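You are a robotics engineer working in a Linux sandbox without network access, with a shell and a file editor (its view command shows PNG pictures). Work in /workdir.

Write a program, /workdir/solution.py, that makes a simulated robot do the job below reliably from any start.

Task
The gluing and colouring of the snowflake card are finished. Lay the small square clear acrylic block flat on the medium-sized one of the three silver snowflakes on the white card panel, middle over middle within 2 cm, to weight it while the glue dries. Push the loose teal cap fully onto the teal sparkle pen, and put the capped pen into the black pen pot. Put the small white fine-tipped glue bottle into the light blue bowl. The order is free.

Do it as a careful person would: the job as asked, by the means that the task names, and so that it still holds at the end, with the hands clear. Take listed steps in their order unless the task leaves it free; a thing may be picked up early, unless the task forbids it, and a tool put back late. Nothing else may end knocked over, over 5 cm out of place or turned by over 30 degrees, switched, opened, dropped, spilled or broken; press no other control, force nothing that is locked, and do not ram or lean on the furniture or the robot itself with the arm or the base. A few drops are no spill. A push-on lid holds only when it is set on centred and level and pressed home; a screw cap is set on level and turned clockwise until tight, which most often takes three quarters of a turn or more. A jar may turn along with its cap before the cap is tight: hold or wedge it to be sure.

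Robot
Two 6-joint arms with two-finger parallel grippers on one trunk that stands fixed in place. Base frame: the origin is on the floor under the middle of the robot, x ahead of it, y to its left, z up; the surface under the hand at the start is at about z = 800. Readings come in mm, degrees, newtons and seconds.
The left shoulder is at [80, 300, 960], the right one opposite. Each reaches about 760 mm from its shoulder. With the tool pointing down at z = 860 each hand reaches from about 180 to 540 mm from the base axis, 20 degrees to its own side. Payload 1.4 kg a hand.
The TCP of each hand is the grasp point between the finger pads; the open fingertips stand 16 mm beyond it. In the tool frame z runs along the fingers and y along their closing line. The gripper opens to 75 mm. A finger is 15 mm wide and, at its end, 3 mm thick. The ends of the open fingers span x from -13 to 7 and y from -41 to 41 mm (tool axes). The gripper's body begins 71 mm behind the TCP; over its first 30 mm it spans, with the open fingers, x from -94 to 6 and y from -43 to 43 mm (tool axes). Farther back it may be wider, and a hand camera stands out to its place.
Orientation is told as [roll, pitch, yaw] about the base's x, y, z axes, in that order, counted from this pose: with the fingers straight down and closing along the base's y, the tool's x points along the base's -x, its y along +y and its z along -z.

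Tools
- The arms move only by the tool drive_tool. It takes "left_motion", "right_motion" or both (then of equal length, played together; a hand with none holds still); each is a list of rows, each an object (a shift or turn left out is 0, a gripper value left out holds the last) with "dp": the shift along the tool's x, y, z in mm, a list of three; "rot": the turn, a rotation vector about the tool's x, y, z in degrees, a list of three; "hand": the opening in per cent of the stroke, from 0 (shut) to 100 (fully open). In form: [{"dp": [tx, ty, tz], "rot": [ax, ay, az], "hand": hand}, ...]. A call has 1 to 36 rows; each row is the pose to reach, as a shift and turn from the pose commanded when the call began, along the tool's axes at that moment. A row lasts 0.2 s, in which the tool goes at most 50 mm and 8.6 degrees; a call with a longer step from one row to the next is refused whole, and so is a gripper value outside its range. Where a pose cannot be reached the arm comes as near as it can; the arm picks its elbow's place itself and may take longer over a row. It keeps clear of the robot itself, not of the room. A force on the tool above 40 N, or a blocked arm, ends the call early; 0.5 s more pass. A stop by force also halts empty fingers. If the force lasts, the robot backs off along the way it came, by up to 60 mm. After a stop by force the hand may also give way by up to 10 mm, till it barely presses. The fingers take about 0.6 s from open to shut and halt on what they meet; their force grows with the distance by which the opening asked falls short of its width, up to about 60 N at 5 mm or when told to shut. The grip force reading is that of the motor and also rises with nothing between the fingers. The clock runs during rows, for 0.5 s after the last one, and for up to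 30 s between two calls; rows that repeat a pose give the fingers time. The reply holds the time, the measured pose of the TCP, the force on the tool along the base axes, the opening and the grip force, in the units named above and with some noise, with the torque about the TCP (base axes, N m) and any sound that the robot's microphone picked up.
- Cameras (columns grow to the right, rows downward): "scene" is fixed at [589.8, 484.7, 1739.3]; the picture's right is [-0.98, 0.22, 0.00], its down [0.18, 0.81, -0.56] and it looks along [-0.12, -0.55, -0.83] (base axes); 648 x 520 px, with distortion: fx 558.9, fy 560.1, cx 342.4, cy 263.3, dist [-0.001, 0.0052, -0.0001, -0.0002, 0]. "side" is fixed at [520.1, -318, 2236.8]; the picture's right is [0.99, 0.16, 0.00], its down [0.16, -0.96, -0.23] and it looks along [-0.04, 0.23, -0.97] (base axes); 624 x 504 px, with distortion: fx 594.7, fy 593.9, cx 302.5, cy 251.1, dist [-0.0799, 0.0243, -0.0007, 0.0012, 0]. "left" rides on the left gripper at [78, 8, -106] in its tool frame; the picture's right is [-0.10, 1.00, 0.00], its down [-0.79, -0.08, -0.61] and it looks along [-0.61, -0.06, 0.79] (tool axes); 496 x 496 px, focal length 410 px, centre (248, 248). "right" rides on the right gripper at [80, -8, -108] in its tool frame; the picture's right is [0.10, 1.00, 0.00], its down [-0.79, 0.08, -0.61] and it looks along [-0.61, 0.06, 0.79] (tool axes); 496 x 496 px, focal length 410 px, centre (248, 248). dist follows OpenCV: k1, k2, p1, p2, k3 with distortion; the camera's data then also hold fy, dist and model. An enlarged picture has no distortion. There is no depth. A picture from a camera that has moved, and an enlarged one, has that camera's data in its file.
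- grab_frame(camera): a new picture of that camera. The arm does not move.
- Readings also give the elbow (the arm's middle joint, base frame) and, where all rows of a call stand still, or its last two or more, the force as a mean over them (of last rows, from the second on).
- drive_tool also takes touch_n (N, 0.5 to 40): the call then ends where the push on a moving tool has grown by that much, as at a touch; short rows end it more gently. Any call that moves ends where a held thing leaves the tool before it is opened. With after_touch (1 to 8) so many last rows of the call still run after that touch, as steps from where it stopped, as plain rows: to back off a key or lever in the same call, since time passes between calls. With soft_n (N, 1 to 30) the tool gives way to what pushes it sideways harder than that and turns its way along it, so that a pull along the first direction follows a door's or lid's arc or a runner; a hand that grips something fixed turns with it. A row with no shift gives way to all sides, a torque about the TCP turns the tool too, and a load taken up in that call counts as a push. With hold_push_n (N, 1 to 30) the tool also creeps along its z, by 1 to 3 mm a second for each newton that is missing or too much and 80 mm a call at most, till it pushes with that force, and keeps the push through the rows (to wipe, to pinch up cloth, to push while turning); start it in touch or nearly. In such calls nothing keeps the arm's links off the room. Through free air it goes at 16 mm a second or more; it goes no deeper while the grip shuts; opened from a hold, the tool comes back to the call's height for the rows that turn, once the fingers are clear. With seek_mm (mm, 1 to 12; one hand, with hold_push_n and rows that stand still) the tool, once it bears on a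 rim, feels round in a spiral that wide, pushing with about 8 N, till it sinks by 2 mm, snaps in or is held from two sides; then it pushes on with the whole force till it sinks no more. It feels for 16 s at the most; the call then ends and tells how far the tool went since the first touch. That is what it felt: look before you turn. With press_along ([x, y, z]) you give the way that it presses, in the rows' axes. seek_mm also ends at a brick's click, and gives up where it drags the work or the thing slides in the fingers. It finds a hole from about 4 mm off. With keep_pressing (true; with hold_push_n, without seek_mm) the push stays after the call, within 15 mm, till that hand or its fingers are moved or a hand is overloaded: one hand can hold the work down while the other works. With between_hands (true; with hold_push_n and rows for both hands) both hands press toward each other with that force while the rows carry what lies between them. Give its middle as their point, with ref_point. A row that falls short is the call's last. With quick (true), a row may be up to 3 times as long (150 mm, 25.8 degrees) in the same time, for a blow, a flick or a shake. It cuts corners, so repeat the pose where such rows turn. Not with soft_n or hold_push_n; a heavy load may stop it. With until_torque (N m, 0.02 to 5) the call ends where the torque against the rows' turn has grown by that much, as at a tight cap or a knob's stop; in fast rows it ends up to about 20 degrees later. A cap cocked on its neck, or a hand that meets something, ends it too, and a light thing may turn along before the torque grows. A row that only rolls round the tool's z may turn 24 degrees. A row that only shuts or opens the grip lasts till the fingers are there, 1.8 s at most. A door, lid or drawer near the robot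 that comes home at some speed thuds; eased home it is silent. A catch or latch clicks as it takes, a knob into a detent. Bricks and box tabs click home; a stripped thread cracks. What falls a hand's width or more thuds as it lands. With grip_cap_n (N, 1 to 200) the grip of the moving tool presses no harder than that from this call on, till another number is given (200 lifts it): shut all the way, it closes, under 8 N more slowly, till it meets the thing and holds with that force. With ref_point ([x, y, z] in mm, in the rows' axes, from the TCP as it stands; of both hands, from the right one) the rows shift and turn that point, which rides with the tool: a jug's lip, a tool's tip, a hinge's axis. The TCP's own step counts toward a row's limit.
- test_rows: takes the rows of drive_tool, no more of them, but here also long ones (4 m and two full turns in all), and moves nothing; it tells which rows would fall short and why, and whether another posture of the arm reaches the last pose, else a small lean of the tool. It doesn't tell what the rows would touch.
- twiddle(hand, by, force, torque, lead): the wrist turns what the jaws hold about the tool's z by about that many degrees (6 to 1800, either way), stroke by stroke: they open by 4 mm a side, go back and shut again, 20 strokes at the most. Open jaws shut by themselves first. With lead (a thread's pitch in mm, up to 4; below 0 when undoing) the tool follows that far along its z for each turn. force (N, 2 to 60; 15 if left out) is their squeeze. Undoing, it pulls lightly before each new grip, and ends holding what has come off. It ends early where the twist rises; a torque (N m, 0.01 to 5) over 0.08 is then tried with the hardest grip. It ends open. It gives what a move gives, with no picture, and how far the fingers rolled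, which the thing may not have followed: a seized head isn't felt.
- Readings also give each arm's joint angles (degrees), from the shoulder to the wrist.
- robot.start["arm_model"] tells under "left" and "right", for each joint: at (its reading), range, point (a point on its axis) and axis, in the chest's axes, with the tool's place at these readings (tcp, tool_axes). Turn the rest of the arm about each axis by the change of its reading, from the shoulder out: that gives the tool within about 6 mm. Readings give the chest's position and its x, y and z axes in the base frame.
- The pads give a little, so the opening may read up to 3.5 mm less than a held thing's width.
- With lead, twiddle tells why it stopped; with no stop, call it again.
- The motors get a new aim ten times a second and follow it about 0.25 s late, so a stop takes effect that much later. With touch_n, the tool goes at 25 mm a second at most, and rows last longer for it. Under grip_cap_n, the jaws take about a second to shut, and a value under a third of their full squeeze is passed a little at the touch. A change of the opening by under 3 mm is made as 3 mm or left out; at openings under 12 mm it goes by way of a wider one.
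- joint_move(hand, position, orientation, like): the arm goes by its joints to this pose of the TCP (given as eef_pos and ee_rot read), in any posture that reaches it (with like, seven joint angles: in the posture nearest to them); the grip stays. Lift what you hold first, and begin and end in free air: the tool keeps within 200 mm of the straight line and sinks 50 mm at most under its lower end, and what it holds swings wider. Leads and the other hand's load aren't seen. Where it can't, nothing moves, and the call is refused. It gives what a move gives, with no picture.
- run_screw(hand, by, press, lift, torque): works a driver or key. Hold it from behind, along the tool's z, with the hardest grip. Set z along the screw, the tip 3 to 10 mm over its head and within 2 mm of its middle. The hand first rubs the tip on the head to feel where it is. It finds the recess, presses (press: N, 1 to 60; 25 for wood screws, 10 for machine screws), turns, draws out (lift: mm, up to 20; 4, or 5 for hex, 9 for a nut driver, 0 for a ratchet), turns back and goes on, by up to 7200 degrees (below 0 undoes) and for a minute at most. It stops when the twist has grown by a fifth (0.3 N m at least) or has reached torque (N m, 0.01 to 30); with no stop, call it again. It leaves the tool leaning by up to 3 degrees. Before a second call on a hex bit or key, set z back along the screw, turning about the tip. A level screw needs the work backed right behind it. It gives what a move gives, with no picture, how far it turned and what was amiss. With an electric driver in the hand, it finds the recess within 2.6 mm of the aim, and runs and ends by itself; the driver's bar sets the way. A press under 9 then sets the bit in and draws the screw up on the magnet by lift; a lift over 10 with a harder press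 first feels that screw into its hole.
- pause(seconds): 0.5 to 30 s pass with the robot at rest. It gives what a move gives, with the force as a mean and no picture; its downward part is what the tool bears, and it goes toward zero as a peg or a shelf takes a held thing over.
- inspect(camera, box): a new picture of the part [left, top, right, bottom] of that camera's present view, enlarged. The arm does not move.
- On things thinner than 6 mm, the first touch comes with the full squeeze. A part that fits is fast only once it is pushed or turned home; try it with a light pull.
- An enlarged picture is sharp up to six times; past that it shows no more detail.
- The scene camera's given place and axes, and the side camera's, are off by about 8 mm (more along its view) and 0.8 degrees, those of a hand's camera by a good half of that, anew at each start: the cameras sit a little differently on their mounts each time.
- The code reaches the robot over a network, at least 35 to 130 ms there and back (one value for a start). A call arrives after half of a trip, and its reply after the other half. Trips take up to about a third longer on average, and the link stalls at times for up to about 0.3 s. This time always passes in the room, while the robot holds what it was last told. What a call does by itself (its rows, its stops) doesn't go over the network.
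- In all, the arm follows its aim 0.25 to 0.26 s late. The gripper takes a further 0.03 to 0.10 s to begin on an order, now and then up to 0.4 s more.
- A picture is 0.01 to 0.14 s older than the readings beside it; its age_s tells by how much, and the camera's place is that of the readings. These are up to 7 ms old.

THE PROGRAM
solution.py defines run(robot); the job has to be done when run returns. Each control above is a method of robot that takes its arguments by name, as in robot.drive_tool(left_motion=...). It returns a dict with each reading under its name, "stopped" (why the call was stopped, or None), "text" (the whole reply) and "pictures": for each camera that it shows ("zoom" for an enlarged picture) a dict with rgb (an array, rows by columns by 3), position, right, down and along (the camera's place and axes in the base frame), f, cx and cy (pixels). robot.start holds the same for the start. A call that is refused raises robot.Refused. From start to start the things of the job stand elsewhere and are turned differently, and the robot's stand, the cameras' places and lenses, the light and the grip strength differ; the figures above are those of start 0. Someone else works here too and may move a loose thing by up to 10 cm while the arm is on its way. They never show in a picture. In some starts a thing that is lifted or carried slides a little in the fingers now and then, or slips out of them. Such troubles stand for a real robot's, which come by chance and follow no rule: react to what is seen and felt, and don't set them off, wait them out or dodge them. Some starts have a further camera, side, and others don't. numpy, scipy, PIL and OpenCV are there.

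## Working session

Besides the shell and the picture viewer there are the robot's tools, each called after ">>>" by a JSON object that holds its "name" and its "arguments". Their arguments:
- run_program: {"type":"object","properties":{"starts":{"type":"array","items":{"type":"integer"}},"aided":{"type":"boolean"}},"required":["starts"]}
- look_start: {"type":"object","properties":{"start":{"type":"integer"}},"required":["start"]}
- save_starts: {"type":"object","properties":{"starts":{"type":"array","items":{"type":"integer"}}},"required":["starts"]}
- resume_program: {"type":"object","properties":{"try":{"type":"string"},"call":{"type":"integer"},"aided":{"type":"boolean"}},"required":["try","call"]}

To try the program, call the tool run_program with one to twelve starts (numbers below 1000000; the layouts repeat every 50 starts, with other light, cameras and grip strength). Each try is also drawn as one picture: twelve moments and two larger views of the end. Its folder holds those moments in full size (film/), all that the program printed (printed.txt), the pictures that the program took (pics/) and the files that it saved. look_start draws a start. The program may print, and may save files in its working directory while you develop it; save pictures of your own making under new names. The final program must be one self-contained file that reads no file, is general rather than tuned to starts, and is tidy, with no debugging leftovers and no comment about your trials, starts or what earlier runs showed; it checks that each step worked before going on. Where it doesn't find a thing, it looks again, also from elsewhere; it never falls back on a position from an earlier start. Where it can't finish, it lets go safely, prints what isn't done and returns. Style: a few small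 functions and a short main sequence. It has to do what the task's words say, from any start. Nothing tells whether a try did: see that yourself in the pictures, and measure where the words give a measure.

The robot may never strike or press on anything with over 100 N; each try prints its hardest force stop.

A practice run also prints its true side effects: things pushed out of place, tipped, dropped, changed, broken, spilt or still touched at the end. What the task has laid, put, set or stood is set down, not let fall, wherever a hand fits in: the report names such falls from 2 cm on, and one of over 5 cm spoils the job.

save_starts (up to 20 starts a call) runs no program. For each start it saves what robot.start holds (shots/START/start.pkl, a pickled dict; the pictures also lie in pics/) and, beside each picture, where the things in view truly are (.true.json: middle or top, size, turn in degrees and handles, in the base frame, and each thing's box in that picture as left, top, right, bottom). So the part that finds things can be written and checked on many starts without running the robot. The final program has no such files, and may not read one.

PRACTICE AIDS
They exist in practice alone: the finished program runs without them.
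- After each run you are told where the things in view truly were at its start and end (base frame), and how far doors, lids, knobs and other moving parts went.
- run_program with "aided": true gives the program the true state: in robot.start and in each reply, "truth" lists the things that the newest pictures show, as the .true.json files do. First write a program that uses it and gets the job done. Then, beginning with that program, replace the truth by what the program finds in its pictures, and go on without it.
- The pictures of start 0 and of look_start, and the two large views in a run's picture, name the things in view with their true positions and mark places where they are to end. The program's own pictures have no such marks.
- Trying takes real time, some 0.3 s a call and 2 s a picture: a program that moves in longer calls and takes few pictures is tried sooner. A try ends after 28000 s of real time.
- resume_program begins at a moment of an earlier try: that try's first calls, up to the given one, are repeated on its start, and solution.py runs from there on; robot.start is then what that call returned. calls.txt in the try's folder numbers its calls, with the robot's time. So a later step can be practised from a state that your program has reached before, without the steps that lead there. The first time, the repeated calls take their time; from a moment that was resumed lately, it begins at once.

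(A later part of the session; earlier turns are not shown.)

```bash
cd /workdir; cat src/00_head.py src/10_geometry.py src/20_pictures.py src/25_things.py
```

```text
"""Weight the snowflake with the block, cap the teal pen and pot it, put the glue in the bowl.

Lengths are in mm and angles in degrees, in the base frame. A pose is (position, tool axes).
"""
from contextlib import suppress
from dataclasses import dataclass, replace
from functools import lru_cache
from itertools import cycle, islice, product

import cv2
import numpy as np
from scipy import ndimage, signal
from scipy.optimize import least_squares
from scipy.spatial.distance import cdist
from scipy.spatial.transform import Rotation

X, Y, Z = np.eye(3)
TABLE, MAT, CARD = 800.0, 803.0, 804.0
GRID_PITCH = 25.4
MAT_MIDDLE, MAT_HALF = np.array([47.0, -14.0, 0.0]), np.array([159.0, 216.0])  # from the snowflake
TABLE_EDGE = 424.0  # before the mat's middle


class Trouble(Exception):
    """A step did not work out."""


# ---------------------------------------------------------------- geometry

SIDES = {"left": 1, "right": -1}
TOOL_DOWN = np.diag([-1.0, 1.0, -1.0])
LINKS = np.array([264.0, 252.24, 74.0])
FOREARM_BEND = 13.76
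WRIST_TO_TCP = np.array([44.0, 0.0, 166.3])
JOINT_MIN = np.array([-148, -88, 2, -88, 2, -118])
JOINT_MAX = np.array([173, 118, 175, 88, 178, 118])
JOINT_STIFFNESS = np.array([80, 80, 80, 10, 10, 10])  # N m per radian


def unit(v):
    return v / np.linalg.norm(v)


def turn(vector):
    return cv2.Rodrigues(np.radians(vector, dtype=float))[0]


def turn_vector(matrix):
    return Rotation.from_matrix(matrix).as_rotvec(degrees=True)


def level(heading):
    return np.array([np.cos(np.radians(heading)), np.sin(np.radians(heading)), 0.0])


def bearing(v):
    return np.degrees(np.arctan2(v[1], v[0]))


def attitude(heading, pitch, roll=0.0):
    """Tool axes with the fingers pointing along heading, pitch degrees below level."""
    return turn(Z * heading) @ turn(Y * (pitch - 90)) @ turn(Z * roll) @ TOOL_DOWN


def compose(a, b):
    return a[0] + a[1] @ b[0], a[1] @ b[1]


def inverse(pose):
    return -pose[1].T @ pose[0], pose[1].T


def nudge(pose, step):
    """The pose after a shift and turn (six numbers) along its own axes."""
    return compose(pose, (step[:3], turn(step[3:])))


def difference(a, b):
    """The step that nudges pose a onto pose b."""
    shift, axes = compose(inverse(a), b)
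    return np.r_[shift, turn_vector(axes)]


def shifted(pose, shift):
    return pose[0] + shift, pose[1]


def placed(pose, points):
    return points @ pose[1].T + pose[0]


def turn_onto(a, b):
    """The shortest turn that takes direction a to direction b."""
    return Rotation.align_vectors([b], [a])[0].as_matrix()


def link_angles(q):
    return np.radians([q[1], q[1] + q[2] - FOREARM_BEND, q[1] + q[2] + q[3]])


def arm_points(side, q):
    """Elbow, wrist pitch joint and wrist yaw joint."""
    angles = link_angles(q)
    out, up = 20 + np.cumsum(LINKS * np.sin(angles)), np.cumsum(LINKS * np.cos(angles))
    return [60, 300 * side, 960] + np.outer(out, level(-side * q[0])) + np.outer(up, Z)


def forward(side, q):
    wrist = turn(Y * (q[1] + q[2] + q[3] - 180)) @ turn(X * side * (q[4] - 90)) @ turn(Z * side * q[5])
    axes = turn(Z * -side * q[0]) @ wrist @ TOOL_DOWN
    return arm_points(side, q)[2] + axes @ WRIST_TO_TCP, axes


def solve_joints(side, pose):
    """Joint angles for a pose, and the room (mm or degrees) left to the nearest limit."""
    wrist = pose[0] - pose[1] @ WRIST_TO_TCP - [60, 300 * side, 960]
    swing = bearing(wrist)
    local = turn(Z * -swing) @ pose[1] @ TOOL_DOWN
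    pitch, yaw, roll = bearing(local[::-2, 2]), -np.degrees(np.arcsin(local[1, 2])), bearing(local[1, 1::-1])
    out = np.hypot(*wrist[:2]) - 20 + LINKS[2] * np.sin(np.radians(pitch))
    up = wrist[2] + LINKS[2] * np.cos(np.radians(pitch))
    a, b, span = LINKS[0], LINKS[1], np.hypot(out, up)
    bend = np.arccos(np.clip((span**2 - a**2 - b**2) / (2 * a * b), -1, 1))
    shoulder = np.degrees(np.arctan2(out, up) - np.arctan2(b * np.sin(bend), a + b * np.cos(bend)))
    elbow = np.degrees(bend) + FOREARM_BEND
    q = np.array([-side * swing, shoulder, elbow, pitch + 180 - shoulder - elbow,
                  90 + side * yaw, side * roll])
    return q, min(a + b - span, *(q - JOINT_MIN), *(JOINT_MAX - q))


def yielding(side, pose, force):
    """How far, in degrees, each soft joint gives under a force at the TCP."""
    q = solve_joints(side, pose)[0]
    levers = np.array([forward(side, q + step)[0] - forward(side, q - step)[0] for step in 0.5 * np.eye(6)])
    return np.degrees(np.degrees(levers) / 1000 @ force / JOINT_STIFFNESS)


# ---------------------------------------------------------------- pictures

def camera_pose(picture):
    axes = np.array([picture["right"], picture["down"], picture["along"]], float)
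    return np.array(picture["position"], float), Rotation.from_matrix(axes.T).as_matrix()


@dataclass
class View:
    """A picture with its camera's corrected pose and its colour for the grey of the mat."""
    picture: dict
    pose: tuple
    grey: np.ndarray

    def nudged(self, step):
        return View(self.picture, nudge(self.pose, step), self.grey)

    def past_fingers(self):
        """The part of a hand camera's view that the fingers leave free."""
        return View({**self.picture, "rgb": self.picture["rgb"][:200]}, self.pose, self.grey)

    def project(self, points):
        local = (points - self.pose[0]) @ self.pose[1]
        depth = np.maximum(local[..., 2], 1.0)
        x, y, p = local[..., 0] / depth, local[..., 1] / depth, self.picture
        k1, k2, p1, p2, k3 = p.get("dist", np.zeros(5))
        r2 = x * x + y * y
        gain = 1 + r2 * (k1 + r2 * (k2 + r2 * k3))
        u = x * gain + 2 * p1 * x * y + p2 * (r2 + 2 * x * x)
        v = y * gain + 2 * p2 * x * y + p1 * (r2 + 2 * y * y)
        return np.stack([p["cx"] + p["f"] * u, p["cy"] + p.get("fy", p["f"]) * v], axis=-1)

    def sample(self, points):
        """Log colours, relative to the mat, at a grid of points, and which of them are in view."""
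        rgb = self.picture["rgb"]
        pixels = (self.project(points) - 0.5).astype(np.float32)
        seen = ((pixels > 0) & (pixels < np.array(rgb.shape[1::-1]) - 1)).all(axis=-1)
        colour = cv2.remap(np.ascontiguousarray(rgb), pixels[..., 0], pixels[..., 1],
                           cv2.INTER_LINEAR, borderMode=cv2.BORDER_REPLICATE)
        return np.log((colour + 8.0) / (self.grey + 8.0)).astype(np.float32), seen


@dataclass
class Change(View):
    """A view that leaves out whatever an earlier one from the same place shows alike."""
    earlier: View

    def sample(self, points):
        colour, seen = super().sample(points)
        change = ndimage.gaussian_filter(abs(colour - self.earlier.sample(points)[0]).mean(axis=2), 1.5)
        return colour, seen & ndimage.binary_dilation(change > 0.05, iterations=2)


def patch(middle, half, step, along=X, across=Y):
    """A grid of points in a plane: columns run along the first direction, rows along the second."""
    u, v = (np.arange(-round(h / step), round(h / step) + 1) * step for h in np.broadcast_to(half, 2))
    return middle + u[None, :, None] * along + v[:, None, None] * across


def at_height(point, z):
    return np.array([point[0], point[1], z], float)


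def teal(colour):
    return colour[..., 1] - colour[..., 0]


def peak(score):
    return np.unravel_index(np.argmax(score), score.shape)


def averaged(image, kernel):
    return signal.fftconvolve(image, kernel / abs(kernel).sum(), "same")


def find_flake(view, near, half):
    """The medium silver snowflake: untinted spokes all round, out to 25 mm, then bare card."""
    points = patch(at_height(near, CARD), half, 1.0)
    colour, seen = view.sample(points)
    light = np.clip(160 + 50 * colour.mean(axis=2), 0, 255)
    ink = np.clip((light - cv2.medianBlur(light.astype(np.uint8), 41)) / 50, -0.2, 0.2) * seen
    y, x = np.mgrid[-31:32, -31:32]
    radius = np.hypot(x, y)
    disc, ring = (radius > 9) & (radius < 25), (radius > 27) & (radius < 31)
    star = disc * np.exp(12j * np.arctan2(y, x))
    spokes = np.maximum(abs(averaged(ink, star)), abs(averaged(abs(ink), star)))
    inside, beyond = averaged(abs(ink), disc) + 0.01, averaged(abs(ink), ring)
    tint = averaged(teal(colour), disc) - averaged(teal(colour), ring)
    score = spokes / np.sqrt(inside) * np.clip(1.3 - beyond / inside, 0, 1) * np.clip(1.5 - 30 * tint, 0, 1)
    return points[peak(score)], score.max()


def grid_crossings(view, near):
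    """Where the heavy lines of the mat's inch grid seem to cross."""
    points = patch(at_height(near, MAT), 200, 0.5)
    colour, seen = view.sample(points)
    light = colour.mean(axis=2)
    ridges = [ndimage.gaussian_filter(light, sigma, order=order)
              for sigma, order in (((2.0, 9), (2, 0)), ((9, 2.0), (0, 2)))]
    score = np.minimum(*ridges) * ndimage.minimum_filter(seen, 25)
    return points[(score == ndimage.maximum_filter(score, 61)) & (score > 0.001)]


def fit_lattice(points):
    """The mapping from the points to grid cells that most of them agree with, and those points."""
    best = None, np.zeros(len(points), bool)
    seeds = points[np.argsort(np.linalg.norm(points - np.median(points, axis=0), axis=1))[:20]]
    for seed, pitch in product(seeds, GRID_PITCH * np.array([0.8, 0.9, 1, 1.12, 1.25, 1.4])):
        mapping = np.vstack([np.c_[np.eye(2), -seed] / pitch, Z])
        for reach, slack in ((1.8, 0.2), (2.8, 0.15), (4, 0.1), (6, 0.08), (16, 0.06), (16, 0.04)):
            cells = cv2.perspectiveTransform(points[None], mapping)[0]
            good = (abs(cells - cells.round()).max(axis=1) < slack) & (np.linalg.norm(cells, axis=1) < reach)
            if good.sum() < 6 or min(np.ptp(cells[good].round(), axis=0)) < 1:
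                break
            if reach < 4:
                known = np.c_[points[good], np.ones(good.sum())]
                mapping[:2] = np.linalg.lstsq(known, cells[good].round(), rcond=None)[0].T
            else:
                mapping = cv2.findHomography(points[good], cells[good].round())[0]
            if mapping is None:
                break
        else:
            best = max(best, (mapping, good), key=lambda fit: fit[1].sum())
    return best


def pose_over_mat(view, near):
    """The camera's pose in the axes of the mat's grid, counted from the snowflake, or None."""
    crossings = grid_crossings(view, near)
    mapping, good = fit_lattice(crossings[:, :2]) if len(crossings) else (None, [])
    if sum(good) < 20:
        return None
    cells = cv2.perspectiveTransform(np.vstack([near, crossings[good]])[None, :, :2], mapping)[0]
    marks = at_height(near, MAT) + np.c_[(cells[1:].round() - cells[0]) * GRID_PITCH, np.zeros(sum(good))]
    pixels = view.project(crossings[good])
    fit = least_squares(lambda step: (view.nudged(step).project(marks) - pixels).ravel(),
                        np.zeros(6), loss="soft_l1", f_scale=0.5)
    flake, score = find_flake(view.nudged(fit.x), near, 110)
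    return shifted(nudge(view.pose, fit.x), -flake) if score > 0.06 else None


def mat_colour(view, flake):
    colour, seen = view.sample(patch(at_height(flake, MAT), 90, 3.0))
    return np.exp(np.median(colour[seen], axis=0)) * (view.grey + 8) - 8


def fingertip_pixels(pictures):
    """The tips of the open fingers, which alone stay dark in all of a hand camera's pictures."""
    light = np.max([p["rgb"] for p in pictures], axis=(0, 3)).astype(np.float32)
    tips = []
    for left in (90, 290):
        window = cv2.GaussianBlur(light, (0, 0), 0.8)[160:320, left:left + 120]
        limit = (np.percentile(window[-30:], 15) + np.median(window[:25])) / 2
        labels = ndimage.label(window < limit)[0]
        rows, columns = np.nonzero(labels == np.argmax(np.bincount(labels[-1])[1:]) + 1)
        tips.append([left + columns[rows <= rows.min() + 3].mean() + 0.5, 160 + rows.min()])
    return np.array(tips)


# ---------------------------------------------------------------- the things and how they look

def ramp(value, low, high):
    return np.clip((value - low) / (high - low), 0, 1)


def vivid(colour):
    return ramp(teal(colour), 0.12, 0.32) * ramp(abs(colour[..., 2] - colour[..., 1] + 0.06), 0.28, 0.14)


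def vivid_end(colour):
    """The pen's nib or cap is tested apart from its barrel, which looks the same both ways round."""
    return 0.35 + 0.65 * vivid(colour)


def shade(colour):
    """How much darker than most of its surroundings a colour is."""
    light = colour.mean(axis=2)
    return np.percentile(light, 70) - light


def dull(colour):
    return 1 - vivid(colour)


def black(colour):
    return ramp(shade(colour), 0.15, 0.7) * dull(colour)


def red(colour):
    return ramp(-teal(colour), 0.4, 0.8)


def white(colour):
    neutral = ramp(abs(colour[..., 0] - colour[..., 2] - 0.02), 0.26, 0.1) * ramp(teal(colour), 0.15, 0.05)
    return neutral * ramp(colour.mean(axis=2), -0.9, -0.6)


def pale_blue(colour):
    return ramp(abs(teal(colour) - 0.19), 0.18, 0.06)


def clear(colour):
    return ramp(teal(colour), 0.2, 0.1) * ramp(colour.mean(axis=2), -1.2, -0.9)


def any_colour(colour):
    return np.ones(colour.shape[:2])


def rod(*rings):
    """Points of a round body along x, from (x, radius) pairs."""
    return np.array([x * X + np.roll(radius * level(a), 1) for x, radius in rings for a in range(0, 360, 15)])


def post(*rings):
    """The same, along z."""
    return np.roll(rod(*rings), -1, axis=1)


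def slab(half, *heights):
    return np.array(list(product((-half, half), (-half, half), heights)), float)


@dataclass(eq=False)
class Shape:
    """Convex parts, each with a test of its colour, round an origin so high over the table."""
    name: str
    height: float
    parts: list
    turns: range  # the headings in which it looks different
    enough: float  # the score from which it counts as seen
    squeeze: float = 30  # newtons

    def points(self):
        return np.vstack([points for points, _ in self.parts])

    def width(self):
        return np.ptp(self.points()[:, 1])


PEN_BUTT, PEN_SHOULDER, PEN_TIP, CAP_HALF, PEN_WIDTH = -70.0, 36.5, 70.0, 20.0, 11.0
BARREL = [(rod((PEN_BUTT, 5.3), (-54, 5.5)), black), (rod((-54, 5.5), (20.5, 5.5)), vivid),
          (rod((20.5, 5.5), (35.5, 5.5)), black)]
NIB = [(rod((35.5, 5.5), (PEN_SHOULDER, 5.5)), vivid), (rod((PEN_SHOULDER, 3.3), (53, 3.1), (PEN_TIP, 0.2)), vivid_end)]
SLEEVE = rod((-CAP_HALF, 4.5), (1.5 - CAP_HALF, 5.3), (CAP_HALF, 5.3))  # its mouth is toward +x
PEN = Shape("pen", 5.5, BARREL + NIB, range(0, 360, 5), 0.3)
PEN_POINT = Shape("pen", 5.5, [(rod((-5, 5.5), (20.5, 5.5)), vivid), BARREL[2], *NIB], PEN.turns, 0.15)
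CAPPED_PEN = Shape("pen", 5.5, BARREL + [((PEN_SHOULDER + CAP_HALF) * X - SLEEVE, vivid_end)], range(0, 360, 5), 0.3)
CAP = Shape("cap", 5.3, [(SLEEVE, vivid), (rod((CAP_HALF, 3.7)), any_colour)], range(0, 360, 12), 0.3, 35)
MOUTH = Shape("cap", 5.3, [(rod((CAP_HALF - 0.1, 5.3)), vivid), CAP.parts[1]], range(1), 0.2)
STANDING_CAP = Shape("cap", CAP_HALF, [(SLEEVE @ turn(Y * 90).T, vivid)], range(1), 0.3, 35)
BOTTLE = Shape("glue bottle", 12, [(rod((-27, 12), (20, 12), (27, 7)), white), (rod((27, 9), (41, 9)), white),
                                   (rod((41, 3.5), (60, 0.8)), any_colour)], range(0, 360, 10), 0.2, 12)
ON_EDGE = slab(23.6, -5, 5) @ turn(Y * 90)
BLOCK = Shape("block", 5, [(slab(23.6, -5, 5), clear), (slab(23.6, 5), clear)], range(0, 90, 6), 0.2)
STANDING_BLOCK = Shape("block", 23.6, [(ON_EDGE, clear), (ON_EDGE[ON_EDGE[:, 2] > 0], clear)], range(0, 180, 6), 0.2)
BOWL = Shape("bowl", 41, [(post((-41, 24), (-30, 39), (-16, 49), (0, 53)), any_colour),
                          (post((0, 53)), pale_blue)], range(1), 0.2)
POT = Shape("pen pot", 98, [(post((-98, 40), (0, 40)), black), (post((-98, 40), (-93, 40)), black),
                            (post((0, 40)), any_colour)], range(1), 0.1)
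MARKER = Shape("marker", 138, [(post((-6, 9), (0, 9)), red), (post((0, 9)), red)], range(1), 0.04)
POSTURES = {CAP.name: (STANDING_CAP, CAP), BLOCK.name: (BLOCK, STANDING_BLOCK)}


@dataclass(eq=False)
class Sighting:
    shape: Shape
    pose: tuple
    score: float = 0.0

    def posts(self):
        """Upright cylinders (x, y, radius, top) that cover it."""
        if self.shape is POT:
            return np.array([[*self.pose[0][:2], 48, TABLE + 178]])
        points = self.shape.points()
        radius, top = points[:, 1].max(), self.pose[0][2] + points[:, 2].max()
        if self.shape is BLOCK:
            middles, radius = slab(16, 0) * [1, 1, 0], 10
            middles = np.vstack([middles, middles * X, middles * Y])
        else:
            middles = np.linspace(points[:, 0].min() + radius, points[:, 0].max() - radius, 12)[:, None] * X
        return np.array([[x, y, radius, top] for x, y, _ in placed(self.pose, middles)])


def edge_field(image):
    """Each pixel's edge direction, as the cosine and sine of twice its angle, faded where it is weak."""
    dx, dy = (ndimage.gaussian_filter(image, (1.1, 1.1, 0), order=order) for order in ((0, 1, 0), (1, 0, 0)))
    field = np.dstack([(dx * dx - dy * dy).sum(axis=2), (2 * dx * dy).sum(axis=2)])
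    return field / ((dx * dx + dy * dy).sum(axis=2, keepdims=True) + 0.035**2)


def silhouettes(shape, pose, eye, plane):
    """The parts' outlines, as cast from the eye on the plane through the pose, the farthest first."""
    outlines = []
    for points, test in shape.parts:
        rays = placed(pose, points) - eye
        cast = eye + rays * ((pose[0] - eye) @ plane[2] / (rays @ plane[2]))[:, None] - pose[0]
        outlines.append((np.linalg.norm(rays.mean(axis=0)), cast @ plane[:2].T, test))
    return [outline[1:] for outline in sorted(outlines, key=lambda outline: -outline[0])]


def drawn(outlines, reach, step):
    """A picture of the outlines with one channel for each."""
    labels = np.zeros(2 * (2 * reach[::-1] + 1), np.uint8)
    for label, (points, _) in enumerate(outlines, 1):
        corners = np.rint(16 * (2 * (points / step + reach) + 0.5)).astype(np.int32)
        cv2.fillConvexPoly(labels, cv2.convexHull(corners), label, shift=4)
    return np.dstack([cv2.resize(np.float32(labels == label), None, fx=0.5, fy=0.5, interpolation=cv2.INTER_AREA)
                      for label in range(1, len(outlines) + 1)])


def match(view, shape, guess, half, step, turns, normal=Z, count=1):
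    """The best fits of a shape's edges and colours, shifted from the guess within a plane and turned in it."""
    across = unit(np.cross(normal, guess[1][:, 0]))
    plane = np.array([np.cross(across, normal), across, normal])
    options = [turn(normal * angle) @ guess[1] for angle in turns]
    outlines = [silhouettes(shape, (guess[0], axes), view.pose[0], plane) for axes in options]
    reach = np.max([abs(points).max(axis=0) for parts in outlines for points, _ in parts], axis=0)
    reach = (np.minimum(reach, 400) / step).astype(int) + 5
    places = patch(guess[0], half, step, *plane[:2])
    colour, seen = view.sample(patch(guess[0], (reach + np.array(places.shape[1::-1]) // 2) * step, step, *plane[:2]))
    edges = edge_field(colour) * seen[..., None]
    likeness = {test: np.float32(np.where(seen, test(colour), 0.9)) for _, test in shape.parts}
    scores, drawn_edges = [], []
    for parts in outlines:
        drawing = drawn(parts, reach, step)
        lines = edge_field(0.3 * drawing)
        score = cv2.matchTemplate(edges, lines / np.linalg.norm(lines, axis=2).sum(), cv2.TM_CCORR)
        for test, image in likeness.items():
            area = drawing[..., [test is own for _, own in parts]].sum(axis=2)
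            if area.sum() > 1:
                score *= cv2.matchTemplate(image, area / area.sum(), cv2.TM_CCORR)
        scores.append(score)
        drawn_edges.append(lines)
    best, which, found = np.max(scores, axis=0), np.argmax(scores, axis=0), []
    for _ in range(count):
        at = peak(best)
        whole = evenness(edges[at[0]:, at[1]:], drawn_edges[which[at]])
        found.append(Sighting(shape, (places[at], options[which[at]]), best[at] * whole))
        best[np.linalg.norm(places - places[at], axis=2) < 30] = 0
    return found


def evenness(edges, lines):
    """Near 1 if all four quarters of the drawn lines are seen alike, near 0 if one is missing."""
    weight = np.linalg.norm(lines, axis=2)
    agreement = (edges[:len(lines), :lines.shape[1]] * lines).sum(axis=2)
    (row, column), (rows, columns) = ndimage.center_of_mass(weight), np.indices(weight.shape)
    quarter = (2 * (rows > row) + (columns > column)).ravel()
    shares = np.bincount(quarter, agreement.ravel()) / (np.bincount(quarter, weight.ravel()) + 1e-3)
    return np.sqrt(np.clip(shares.min() / max(shares.mean(), 1e-3), 0.05, 1))


def on_table(shape, point, heading=0.0):
    return at_height(point, TABLE + shape.height), turn(Z * heading)


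def refine(view, sighting):
    turns = np.arange(-7, 8) if len(sighting.shape.turns) > 1 else [0]
    closer = match(view, sighting.shape, sighting.pose, 14, 1.0, turns)[0]
    final = match(view, closer.shape, closer.pose, 3, 0.5, np.multiply(turns, 0.25))[0]
    return Sighting(closer.shape, final.pose, closer.score)


def in_the_air(shape):
    """The shape with tests of its colours that hold against any background."""
    tests = {black: dull, vivid_end: vivid}
    return replace(shape, parts=[(points, tests.get(test, test)) for points, test in shape.parts])


def triangulate(views, pose, *shapes):
    """The pose of a pen or cap in the air, fitted in turn to the views that show it well, and their scores.

    There is one shape for all the views or one for each.
    """
    for half, step, angle in ((14, 0.7, 2.5), (7, 0.45, 1.0), (7, 0.35, 0.3)):
        scores = []
        for view, shape in zip(views, cycle(shapes)):
            turns = angle * np.arange(-4, 5) if len(shape.turns) > 1 else [0]
            found = match(view, in_the_air(shape), pose, half, step, turns, unit(view.pose[0] - pose[0]))[0]
            pose = found.pose if found.score > 0.22 else pose
            scores.append(found.score)
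    return pose, scores
```

```bash
cd /workdir; cat src/30_arm.py src/40_calib.py src/50_bench.py
```

```text
# ---------------------------------------------------------------- the arms

FULL_OPENING = 75.0
FINGERTIPS = np.array([[6.0, -39.0, 16.0], [6.0, 39.0, 16.0]])
PADS = np.array([-3.0, 0.0, 10.0])  # where the fingers pinch a thin thing
TRUNK = np.array([[0, y, 135, 905] for y in range(-400, 401, 50)], float)
TABLE_TOP = np.array([[500, 0, 2000, TABLE + 5]])
EMPTY_WAITS = [(290, 340, 1090, 0), (140, 520, 1090, 70)]  # x, y, z and heading of the left hand
LOADED_WAITS = [(440, 220, 1130, 0), (430, 40, 1100, -35), (440, 480, 1130, 25)]


@lru_cache
def hand_points(opening):
    """Points all over the hand and its camera, in tool axes."""
    points = []
    for z in range(16, -57, -12):
        for x in np.linspace(7, max(-94, -5 - 1.05 * (16 - z) - 1.3 * max(0, -27 - z)), 8):
            points += [(x, s * (opening / 2 + t), z) for s in (-1, 1) for t in (0, 3 + 0.3 * (16 - z))]
    points += product(np.linspace(-94, 6, 8), np.linspace(-45, 45, 7), (-71, -86, -101))
    points += [(-44, 0, z) + 33 * level(a) for z in range(-120, -201, -20) for a in range(0, 360, 30)]
    points += [(x, y, -120) for x in range(-10, 80, 10) for y in (-10, 10)]
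    points += [(89 + x, y, z - 120) for x, z in ((17, 2), (-17, -2), (2, -17), (-2, 17)) for y in (-22, 0, 22)]
    return np.array(points, float)


def gap_to(balls, posts):
    """The least gap between balls (x, y, z, radius) and upright cylinders (x, y, radius, top)."""
    beside = cdist(balls[:, :2], posts[:, :2]) - posts[:, 2]
    return (np.maximum(beside, balls[:, 2:3] - posts[:, 3]) - balls[:, 3:]).min()


def gap_between(balls, others):
    return (cdist(balls[:, :3], others[:, :3]) - balls[:, 3:] - others[:, 3]).min()


def as_row(step):
    return {"dp": list(step[:3]), "rot": list(step[3:])}


def eased(count):
    t = np.arange(1, count + 1) / count
    return t * t * (3 - 2 * t)


class Arm:
    """One arm, worked in true poses: its readings are corrected by what calibration found."""

    def __init__(self, robot, name, readings):
        self.robot, self.name, self.side, self.readings = robot, name, SIDES[name], readings
        self.mount = compose(inverse(self.read_pose()), camera_pose(robot.start["pictures"][name]))
        self.home = self.read_pose()
        self.errors = np.zeros(24)  # joint offsets, sag, the offsets of tool and camera, and a shift
        self.grey = np.full(3, 170.0)
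        self.held = None  # what it holds, with its pose in tool axes
        self.as_gripped = None  # its camera's view of that before the lift
        self.partner = None

    def read_pose(self):
        axes = Rotation.from_euler("xyz", self.readings[self.name + "_ee_rot"], degrees=True).as_matrix()
        return np.array(self.readings[self.name + "_eef_pos"], float), axes @ TOOL_DOWN

    def to_true(self, read):
        """Each joint is off by its own offset, by sag, and by its share, to first order, of a fixed shift."""
        q, behind, ahead = (solve_joints(self.side, shifted(read, t * self.errors[21:]))[0] for t in (0, -0.01, 0.01))
        levers = np.array([[1, 0.6, 0.25], [0, 1, 0.4], [0, 0, 1]]) @ np.sin(link_angles(q))
        bend = np.sin(np.radians(min(q[2] - FOREARM_BEND, 90))) ** 2
        share = 50 * (ahead - behind) * bend / (bend + 0.009)
        bent = q + self.errors[:6] + np.r_[0, self.errors[6:9] * levers, 0, 0] + share
        tool = compose(read, compose(inverse(forward(self.side, q)), forward(self.side, bent)))
        return nudge(tool, self.errors[9:15])

    def aim(self, true):
        """The pose that is read at a true one, and the room to the arm's limits, less if it is not quite met."""
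        q, room = solve_joints(self.side, true)
        read, tries = shifted(forward(self.side, q - self.errors[:6]), -self.errors[21:]), []
        while len(tries) < 7 and (len(tries) < 2 or tries[-1][0] > 0.1):
            rest = compose(inverse(self.to_true(read)), true)
            tries.append((np.linalg.norm(rest[0]), compose(read, rest)))
            read = tries[-1][1]
        miss, read = min(tries, key=lambda attempt: attempt[0])
        return read, min(room, solve_joints(self.side, read)[1] - 5 * miss)

    def to_read(self, true):
        return self.aim(true)[0]

    def pose(self):
        return self.to_true(self.read_pose())

    def opening(self):
        return self.readings[self.name + "_grip_width"]

    def room(self, pose):
        return self.aim(pose)[1]

    def corrected(self, picture):
        tool = self.to_true(compose(camera_pose(picture), inverse(self.mount)))
        return compose(tool, nudge(self.mount, self.errors[15:21]))

    def holding(self):
        """The pose of what it holds."""
        return compose(self.pose(), self.held.pose)

    def carrying(self, pose):
        """The hand's pose that puts what it holds at this pose."""
        return compose(pose, inverse(self.held.pose))

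    def check_hold(self):
        if self.held and self.opening() < self.held.shape.width() - 5:
            name, self.held = self.held.shape.name, None
            raise Trouble(f"the {self.name} hand has lost the {name}")

    def balls(self, pose, opening=None):
        """Balls that cover the forearm, the hand and what it holds."""
        points = hand_points(round(self.opening() if opening is None else opening))
        if self.held:
            body = self.held.shape.points()
            spine = np.linspace(body.min(axis=0) * X, body.max(axis=0) * X, 12)
            points = np.vstack([points, placed(self.held.pose, np.vstack([body[::3], spine]))])
        elbow, wrist, joint = arm_points(self.side, solve_joints(self.side, pose)[0])
        outward = np.cross(joint - wrist, np.cross(Z, joint - [60, 300 * self.side, 0]))
        links = np.vstack([np.linspace(elbow, wrist, 8), joint, joint - 65 * unit(outward)])
        return np.vstack([np.c_[placed(pose, points), np.zeros(len(points))], np.c_[links, np.full(len(links), 42)]])

    def clearance(self, pose, posts, opening=None):
        return gap_to(self.balls(pose, opening), np.vstack([TRUNK, posts]))

    def drive(self, steps, **options):
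        """Run rows, given as steps from the present aim. A stop of the call is Trouble."""
        self.call([as_row(step) for step in steps], **options)
        if self.readings["stopped"]:
            raise Trouble(f"{self.name} hand: {self.readings['stopped']}")
        self.check_hold()

    def call(self, rows, **options):
        self.readings.update(self.robot.drive_tool(**{self.name + "_motion": rows}, **options))

    def grip(self, opening, force=200):
        self.call([{"hand": min(100.0, 100 * opening / FULL_OPENING)}], grip_cap_n=force)

    def release(self, extra):
        self.grip(self.opening() + extra)
        self.held = None

    def step(self, goal, speed=60):
        """One straight move from where the hand is read to be, which also takes out its lag."""
        step = difference(self.read_pose(), self.to_read(goal))
        rows = max(np.linalg.norm(step[:3]) / (0.2 * speed), np.linalg.norm(step[3:]) / 4)
        self.drive([step * t for t in eased(min(int(rows) + 1, 36))])

    def shift(self, vector, speed=25):
        """Move the aim without turning it, which leaves the wrist's friction undisturbed."""
        rows = int(np.linalg.norm(vector) / (0.2 * speed)) + 2
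        self.drive([np.r_[vector @ self.pose()[1] * t, 0, 0, 0] for t in eased(rows)])

    def settle(self, goal, within=1.2, tries=5):
        for _ in range(tries):
            miss = difference(self.pose(), goal)
            if np.linalg.norm(miss[:3]) < within and np.linalg.norm(miss[3:]) < 0.5 * within:
                break
            self.step(goal)

    def slide(self, goal, stops=(0.3, 0.7, 1.0), speed=60):
        """Go along a straight line, coming back onto it at each stop."""
        start = self.pose()
        for t in stops:
            self.step(nudge(start, difference(start, goal) * t), speed)

    def hoisted(self, read, height):
        """The read pose after the shoulder alone has raised it by about this height."""
        q = solve_joints(self.side, read)[0]
        angle = np.degrees(height / np.hypot(read[0][0] - 80, read[0][1] - 300 * self.side))
        return nudge(read, difference(forward(self.side, q), forward(self.side, q - angle * np.eye(6)[1])))

    def hoist(self, height):
        """Rise or sink by the shoulder alone. A stretched arm lurches whenever its elbow has to reverse."""
        read = self.read_pose()
        self.drive([difference(read, self.hoisted(read, height * t)) for t in eased(int(abs(height) / 6) + 2)])

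    def sink(self, goal):
        """Come over a pose, then down to it in short, measured steps."""
        self.slide(self.to_true(self.hoisted(self.to_read(goal), 35)), (0.5, 0.85, 1), speed=30)
        for _ in range(15):
            rest = self.pose()[0][2] - goal[0][2]
            if rest < 3:
                break
            self.hoist(-1 - rest / 4)

    def joint_path(self, poses):
        joints = [solve_joints(self.side, self.to_read(pose))[0] for pose in poses]
        return np.vstack([np.linspace(a, b, int(abs(b - a).max() / 2.5) + 2) for a, b in zip(joints, joints[1:])])

    def route(self, goal, posts):
        """A joint path to the goal that keeps off the posts, the table and the other arm, rising only as needed."""
        if self.room(goal) < 0:
            raise Trouble(f"the {self.name} hand does not reach so far")
        start, routes = self.pose(), []
        other = self.partner.balls(self.partner.pose())
        groups = [TRUNK, TABLE_TOP, *posts[:, None]]

        def gaps(pose):
            balls = self.balls(pose)
            return np.array([gap_between(balls, other), *(gap_to(balls, group) for group in groups)])

        wanted = np.minimum(25, np.minimum(gaps(start), gaps(goal)) - 3)
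        for first, last in sorted(product((0, 50, 110, 180, 260), repeat=2), key=sum):
            path = self.joint_path([start, self.raised(start, first), self.raised(goal, last), goal])
            least = np.min([gaps(self.to_true(forward(self.side, q))) for q in path], axis=0)
            if (least >= wanted).all():
                return path
            routes.append((least[least < wanted].min(), path))
        gap, path = max(routes, key=lambda route: route[0])
        if gap < 5:
            raise Trouble(f"the {self.name} hand finds no free way")
        return path

    def raised(self, pose, height):
        """The pose so much higher, its fingers swung forward as far as the arm needs for that."""
        hinge = level(bearing(pose[0] - [60, 300 * self.side, 0]) - 90)
        options = [(pose[0] + Z * height, turn(hinge * swing) @ pose[1]) for swing in range(0, 50, 10)]
        return next((option for option in options if height and self.room(option) > 3), pose)

    def travel(self, goal, posts):
        """Follow a free route, slowly where the arm is stretched, and let the hand come to rest."""
        path = self.route(goal, posts)
        poses = [forward(self.side, q) for q in path]
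        legs = np.array([difference(a, b) for a, b in zip(poses, poses[1:])])
        stretch = 1 / np.sin(np.radians(np.clip(path[:, 2] - FOREARM_BEND, 18, 90)))
        spans = (np.linalg.norm(legs[:, :3], axis=1) / 30, np.linalg.norm(legs[:, 3:], axis=1) / 5,
                 15 * abs(np.diff(stretch)))
        clock = np.cumsum(np.r_[0, np.max(spans, axis=0) + 1e-3])
        places = np.interp(eased(int(clock[-1]) + 2) * clock[-1], clock, np.arange(len(clock)))
        rows = [nudge(poses[int(t)], legs[min(int(t), len(legs) - 1)] * (t % 1)) for t in places] + 6 * poses[-1:]
        base = self.read_pose()
        for first in range(0, len(rows), 36):
            self.drive([difference(base, row) for row in rows[first:first + 36]])
            base = rows[first:first + 36][-1]
        self.settle(goal, within=4, tries=2)

    def park(self, posts, *sights):
        """Wait out of the way and clear of these lines of sight; with a load, well over the table."""
        options = [(np.array([x, y * self.side, z]), attitude(heading * self.side, 48))
                   for x, y, z, heading in (LOADED_WAITS if self.held else EMPTY_WAITS)]
        avoided = np.vstack([self.partner.balls(self.partner.pose()), *sights])
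        pose = max(options, key=lambda pose: min(gap_between(self.balls(pose), avoided), 20))
        if np.linalg.norm(self.pose()[0] - pose[0]) > 15:
            self.travel(pose, posts)

    def view(self, picture):
        return View(picture, self.corrected(picture), self.grey)


class FixedCamera:
    """A camera in the room, with the correction to its given pose."""

    def __init__(self, robot, name):
        self.robot, self.name = robot, name
        self.error, self.grey = np.zeros(6), np.full(3, 170.0)

    def view(self, picture):
        return View(picture, nudge(camera_pose(picture), self.error), self.grey)

    def sight(self, place, width):
        """Balls that fill its line of sight to something so wide."""
        eye = self.robot.start["pictures"][self.name]["position"]
        return np.linspace([*place, width / 2 + 20], [*eye, 0], 60)


def look(camera, points=None):
    """A new view from an arm's or a fixed camera, enlarged to show the points if any are given."""
    robot, name = camera.robot, camera.name
    if points is None:
        return camera.view(robot.grab_frame(camera=name)["pictures"][name])
    whole = camera.view(robot.start["pictures"][name])
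    if isinstance(camera, Arm):
        whole.pose = compose(camera.pose(), nudge(camera.mount, camera.errors[15:21]))
    size = np.array(whole.picture["rgb"].shape[1::-1])
    pixels = whole.project(np.reshape(points, (-1, 3))).clip(0, size)
    half = size * np.clip((np.ptp(pixels, axis=0) / size).max(), 1 / 6, 1) / 2
    middle = np.clip((pixels.min(axis=0) + pixels.max(axis=0)) / 2, half, size - half)
    box = [int(round(v)) for v in (*(middle - half), *(middle + half))]
    return camera.view(robot.inspect(camera=name, box=box)["pictures"]["zoom"])


# ---------------------------------------------------------------- calibration

ERROR_SPREAD = np.r_[0.3, 0.4, 0.5, 4, 3, 4, [0.3] * 3, [1.2] * 3, 0.3, 0.3, 0.8, 4, 4, 7, [0.3] * 3, [30] * 3]
VIEW_SPREAD = np.r_[np.full(3, 1.0), np.full(3, 0.15)]


def viewpoints(arm, target, posts):
    """Free poses, each as unlike the earlier ones as can be, whose camera looks down on the target."""
    ahead, options = bearing(target - [60, 300 * arm.side, 0]), []
    for swing, pitch, roll, aside, distance in product(range(-60, 61, 20), (45, 55, 65, 75, 85), range(-90, 91, 30),
                                                       (-0.3, 0, 0.3), (220, 280, 340, 400)):
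        axes = attitude(ahead + swing, pitch, roll)
        sight = axes @ arm.mount[1] @ unit(np.array([aside, -0.36, 1]))
        pose = target - distance * sight - axes @ arm.mount[0], axes
        if sight[2] < -0.45 and pose[0][2] > TABLE + 85:
            q, room = solve_joints(arm.side, pose)
            if room > 6:
                options.append((pose, q))
    joints = np.array([q for _, q in options]) * [2, 1, 1, 1, 1.5, 0.7]
    novelty = 1000 - np.linalg.norm(joints - joints.mean(axis=0), axis=1)
    while novelty.max() > 0:
        best = np.argmax(novelty)
        if arm.clearance(options[best][0], posts) > 40:
            yield options[best][0]
            novelty = np.minimum(novelty, np.linalg.norm(joints - joints[best], axis=1))
        novelty[best] = 0


def survey_mat(arm, flake, posts):
    """Pictures of the mat from varied postures, each with the camera's pose over the mat."""
    pictures, sightings = [], []
    for pose in islice(viewpoints(arm, flake, posts), 14):
        arm.travel(pose, posts)
        view = look(arm)
        pictures.append(view.picture)
        over_mat = pose_over_mat(view, flake)
        if over_mat is not None:
            sightings.append((view.picture, over_mat))
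            arm.grey = mat_colour(view, flake)
        if len(sightings) == 6:
            break
    arm.park(posts)
    if len(sightings) < 3:
        raise Trouble(f"the {arm.name} camera does not make out the mat")
    return sightings, fingertip_pixels(pictures)


def calibrate(arms, surveys, flake):
    """Fit each arm's errors so that its camera poses agree with the mat. Gives the mat's pose."""

    def misfit(x):
        mat, parts = (at_height(x, CARD), turn(Z * x[2])), [x[2:3] / 1.0]
        for arm, (sightings, tips), errors in zip(arms, surveys, x[3:].reshape(len(arms), -1)):
            arm.errors = errors
            own_view = View(sightings[0][0], nudge(arm.mount, errors[15:21]), arm.grey)
            parts += [errors / ERROR_SPREAD, (arm.to_true(arm.home)[0] - arm.home[0]) / 2]
            parts += [(own_view.project(FINGERTIPS) - tips).ravel()]
            parts += [difference(arm.corrected(picture), compose(mat, over_mat)) / VIEW_SPREAD
                      for picture, over_mat in sightings]
        return np.concatenate(parts)

    x = least_squares(misfit, np.r_[flake[:2], np.zeros(1 + len(arms) * len(ERROR_SPREAD))]).x
    x = least_squares(misfit, x, loss="soft_l1", f_scale=2).x
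    misfit(x)
    return at_height(x, CARD), turn(Z * x[2])


def calibrate_fixed(camera, mat):
    view = look(camera, patch(mat[0], 200, 200))
    over_mat = pose_over_mat(view, mat[0])
    if over_mat is not None:
        camera.error = difference(camera_pose(view.picture), compose(mat, over_mat))
    camera.grey = mat_colour(view, mat[0])


# ---------------------------------------------------------------- finding things

def overlooks(arm):
    """High poses from which a hand's camera sees, bit by bit, all of the table that the arms reach."""
    for roll, swing in arm.side * np.array(list(product((-90, 0, 90), (20, -20, -60)))):
        yield [60, 300 * arm.side, 1090] + 230 * level(swing), attitude(swing, 60, roll)


class Bench:
    """The robot at its table, and where it has last seen each thing."""

    def __init__(self, robot):
        readings = dict(robot.start)
        self.left, self.right = self.arms = [Arm(robot, name, readings) for name in SIDES]
        self.left.partner, self.right.partner = self.right, self.left
        self.cameras = [FixedCamera(robot, name) for name in ("scene", "side") if name in robot.start["pictures"]]
        self.seen, self.tiles, self.first_tiles = {}, {}, {}
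        self.doubted = []  # sightings on which a grasp has failed
        self.regrips = 0  # how often the block was laid down to be taken anew
        self.flake = self.mat = None
        self.pot_tries = 0  # how often the pen was held over the pot
        self.pen = PEN  # CAPPED_PEN once the cap has snapped on

    def pause(self, seconds):
        self.left.readings.update(self.left.robot.pause(seconds=seconds))

    def posts(self, *without):
        return np.vstack([np.zeros((0, 4)), *(s.posts() for name, s in self.seen.items() if name not in without)])

    def park(self, showing=None):
        """Clear the scene camera's view of a thing and, as far as the hands are empty, of the table's front."""
        thing = [self.cameras[0].sight(showing.pose[0], showing.shape.width())] if showing else []
        front = [self.cameras[0].sight((430, y, TABLE), 40) for y in range(-300, 301, 100)]
        for arm in self.arms:
            arm.park(self.posts(), *(thing if arm.held else thing + front))

    def lookouts(self, target=None):
        """Cameras with the target or the table in view: first those in the room, then that of each free hand."""
        yield from self.cameras
        for arm in self.arms:
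            for pose in overlooks(arm) if target is None else islice(viewpoints(arm, target, self.posts()), 3):
                if not arm.held and arm.room(pose) > 3 and arm.clearance(pose, self.posts()) > 20:
                    arm.partner.park(self.posts())
                    arm.travel(pose, self.posts())
                    yield arm

    def grounded(self, guess):
        """The guess, raised if the mat lies under it."""
        lift = (CARD - TABLE) * (abs(guess.pose[0] - self.mat)[:2] < MAT_HALF).all()
        return replace(guess, pose=shifted(guess.pose, lift * Z))

    def overhangs(self, guess):
        return guess.pose[0][0] - guess.shape.width() / 4 < self.mat[0] - TABLE_EDGE

    def hidden(self, camera, view, guess):
        """Whether another thing is known to be at that place or in front of it, or an arm is in the way."""
        sight = np.vstack([at_height(guess.pose[0], TABLE), np.linspace(guess.pose[0], view.pose[0], 100)])
        sight = np.c_[sight, np.zeros(len(sight))]
        return (gap_to(sight, np.vstack([TRUNK, self.posts(guess.shape.name)])) < 2
                or any(gap_between(sight, arm.balls(arm.pose())) < 12 for arm in self.arms if arm is not camera))

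    def guesses(self, camera, shapes):
        """The likeliest places for a thing on the part of the table that the arms reach, tile by tile.

        Any straight edge is like a standing block, so that is only looked for where the table has changed.
        """
        rough, whole = [], isinstance(camera, Arm) and look(camera).past_fingers()
        for tile in product(self.mat[0] + [-305, -85], self.mat[1] + [-390, -130, 130, 390]):
            key = camera, tile, self.left.readings["time"]
            corners = patch(at_height(tile, TABLE), 190, 190)
            view = self.tiles[key] = whole or self.tiles.get(key) or look(camera, corners)
            first = whole or camera.view(self.first_tiles.setdefault((camera, tile), view.picture))
            for shape in shapes:
                shown = Change(view.picture, view.pose, view.grey, first) if shape is STANDING_BLOCK else view
                fits = match(shown, shape, on_table(shape, tile), (115, 130), 2.0, shape.turns, count=5)
                rough += [(self.grounded(guess), shown) for guess in fits]
        rough = [(guess, view) for guess, view in rough
                 if not (self.overhangs(guess) or self.hidden(camera, view, guess))]
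        rough.sort(key=lambda pair: -pair[0].score)
        return sorted((refine(view, guess) for guess, view in rough[:5]), key=lambda guess: -guess.score)

    def doubts(self, sighting):
        return sum(old.shape is sighting.shape and np.linalg.norm(old.pose[0] - sighting.pose[0]) < 15
                   for old in self.doubted)

    def belief(self, sighting):
        """Its score, less far out and for each grasp that failed there. A standing cap also looks like a lying one."""
        nearness = 1 - np.linalg.norm(sighting.pose[0] - self.mat + 250 * X) / 2000
        favour = 1.25 if sighting.shape is STANDING_CAP else 1
        return sighting.score * nearness * favour * 0.65 ** self.doubts(sighting)

    def search(self, shapes):
        """The likeliest place that an enlarged picture bears out. One camera after another looks, until it is sure."""
        found = []
        for camera in self.lookouts():
            guesses = self.guesses(camera, shapes)
            checked = [inspect(camera, guess) for guess in guesses[:3]
                       if guess.score > max(0.5 * guess.shape.enough, 0.6 * guesses[0].score)]
            found += filter(None, checked)
            if any(self.belief(sighting) > sighting.shape.enough + 0.1 for sighting in found):
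                break
        if not found:
            raise Trouble(f"the {shapes[0].name} is not to be seen")
        return max(found, key=self.belief)

    def find(self, shape):
        """Look for a thing, first where it was, and note its place."""
        self.park(self.seen.get(shape.name))
        last = self.seen.pop(shape.name, None)
        again = (inspect(camera, last) for camera in self.cameras if last and last not in self.doubted)
        found = next((now for now in again if now and now.score > 0.7 * last.score), None)
        self.seen[shape.name] = found or self.search(POSTURES.get(shape.name, (shape,)))
        self.park(self.seen[shape.name])
        return self.seen[shape.name]

    def check_in_place(self, thing):
        """It is Trouble if the cameras that have a free view of a thing no longer see it there."""
        arms = np.vstack([arm.balls(arm.pose()) for arm in self.arms])
        free = [camera for camera in self.cameras
                if gap_between(camera.sight(thing.pose[0], thing.shape.width()), arms) > -10]
        if free and not any(now and np.linalg.norm(now.pose[0] - thing.pose[0]) < 12
                            for now in (inspect(camera, thing) for camera in free)):
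            raise Trouble(f"the {thing.shape.name} is no longer where it was seen")


def inspect(camera, guess):
    """The thing as an enlarged picture of the guessed place shows it, or None."""
    view = look(camera, placed(guess.pose, guess.shape.points()) + 25 * slab(1, 0)[:, None])
    found = refine(view, match(view, guess.shape, guess.pose, 16, 2.0, guess.shape.turns)[0])
    return found if found.score > found.shape.enough else None


def get_ready(bench):
    """Clear the view, find the card, calibrate arms and cameras on the mat and see where the things are."""
    for arm in bench.arms:
        arm.step(shifted(arm.pose(), Z * (TABLE + 190 - arm.pose()[0][2])), speed=120)
    bench.park()
    for camera in bench.lookouts():
        flake, score = find_flake(look(camera), [620, 0], (330, 400))
        if score > 0.055:
            bench.flake, bench.mat = flake, flake + MAT_MIDDLE
            break
    else:
        raise Trouble("the snowflake card is not to be seen")
    for camera in bench.cameras:
        calibrate_fixed(camera, (flake, np.eye(3)))
    roughly = bench.find(POT).posts() + [0, 0, 20, 0]
    mat = calibrate(bench.arms, [survey_mat(arm, flake, roughly) for arm in bench.arms], flake)
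    bench.flake, bench.mat = mat[0], mat[0] + MAT_MIDDLE
    for camera in bench.cameras:
        calibrate_fixed(camera, mat)
    for shape in (POT, BOWL, PEN, BOTTLE, BLOCK, CAP):
        with suppress(Trouble):
            bench.find(shape)
```

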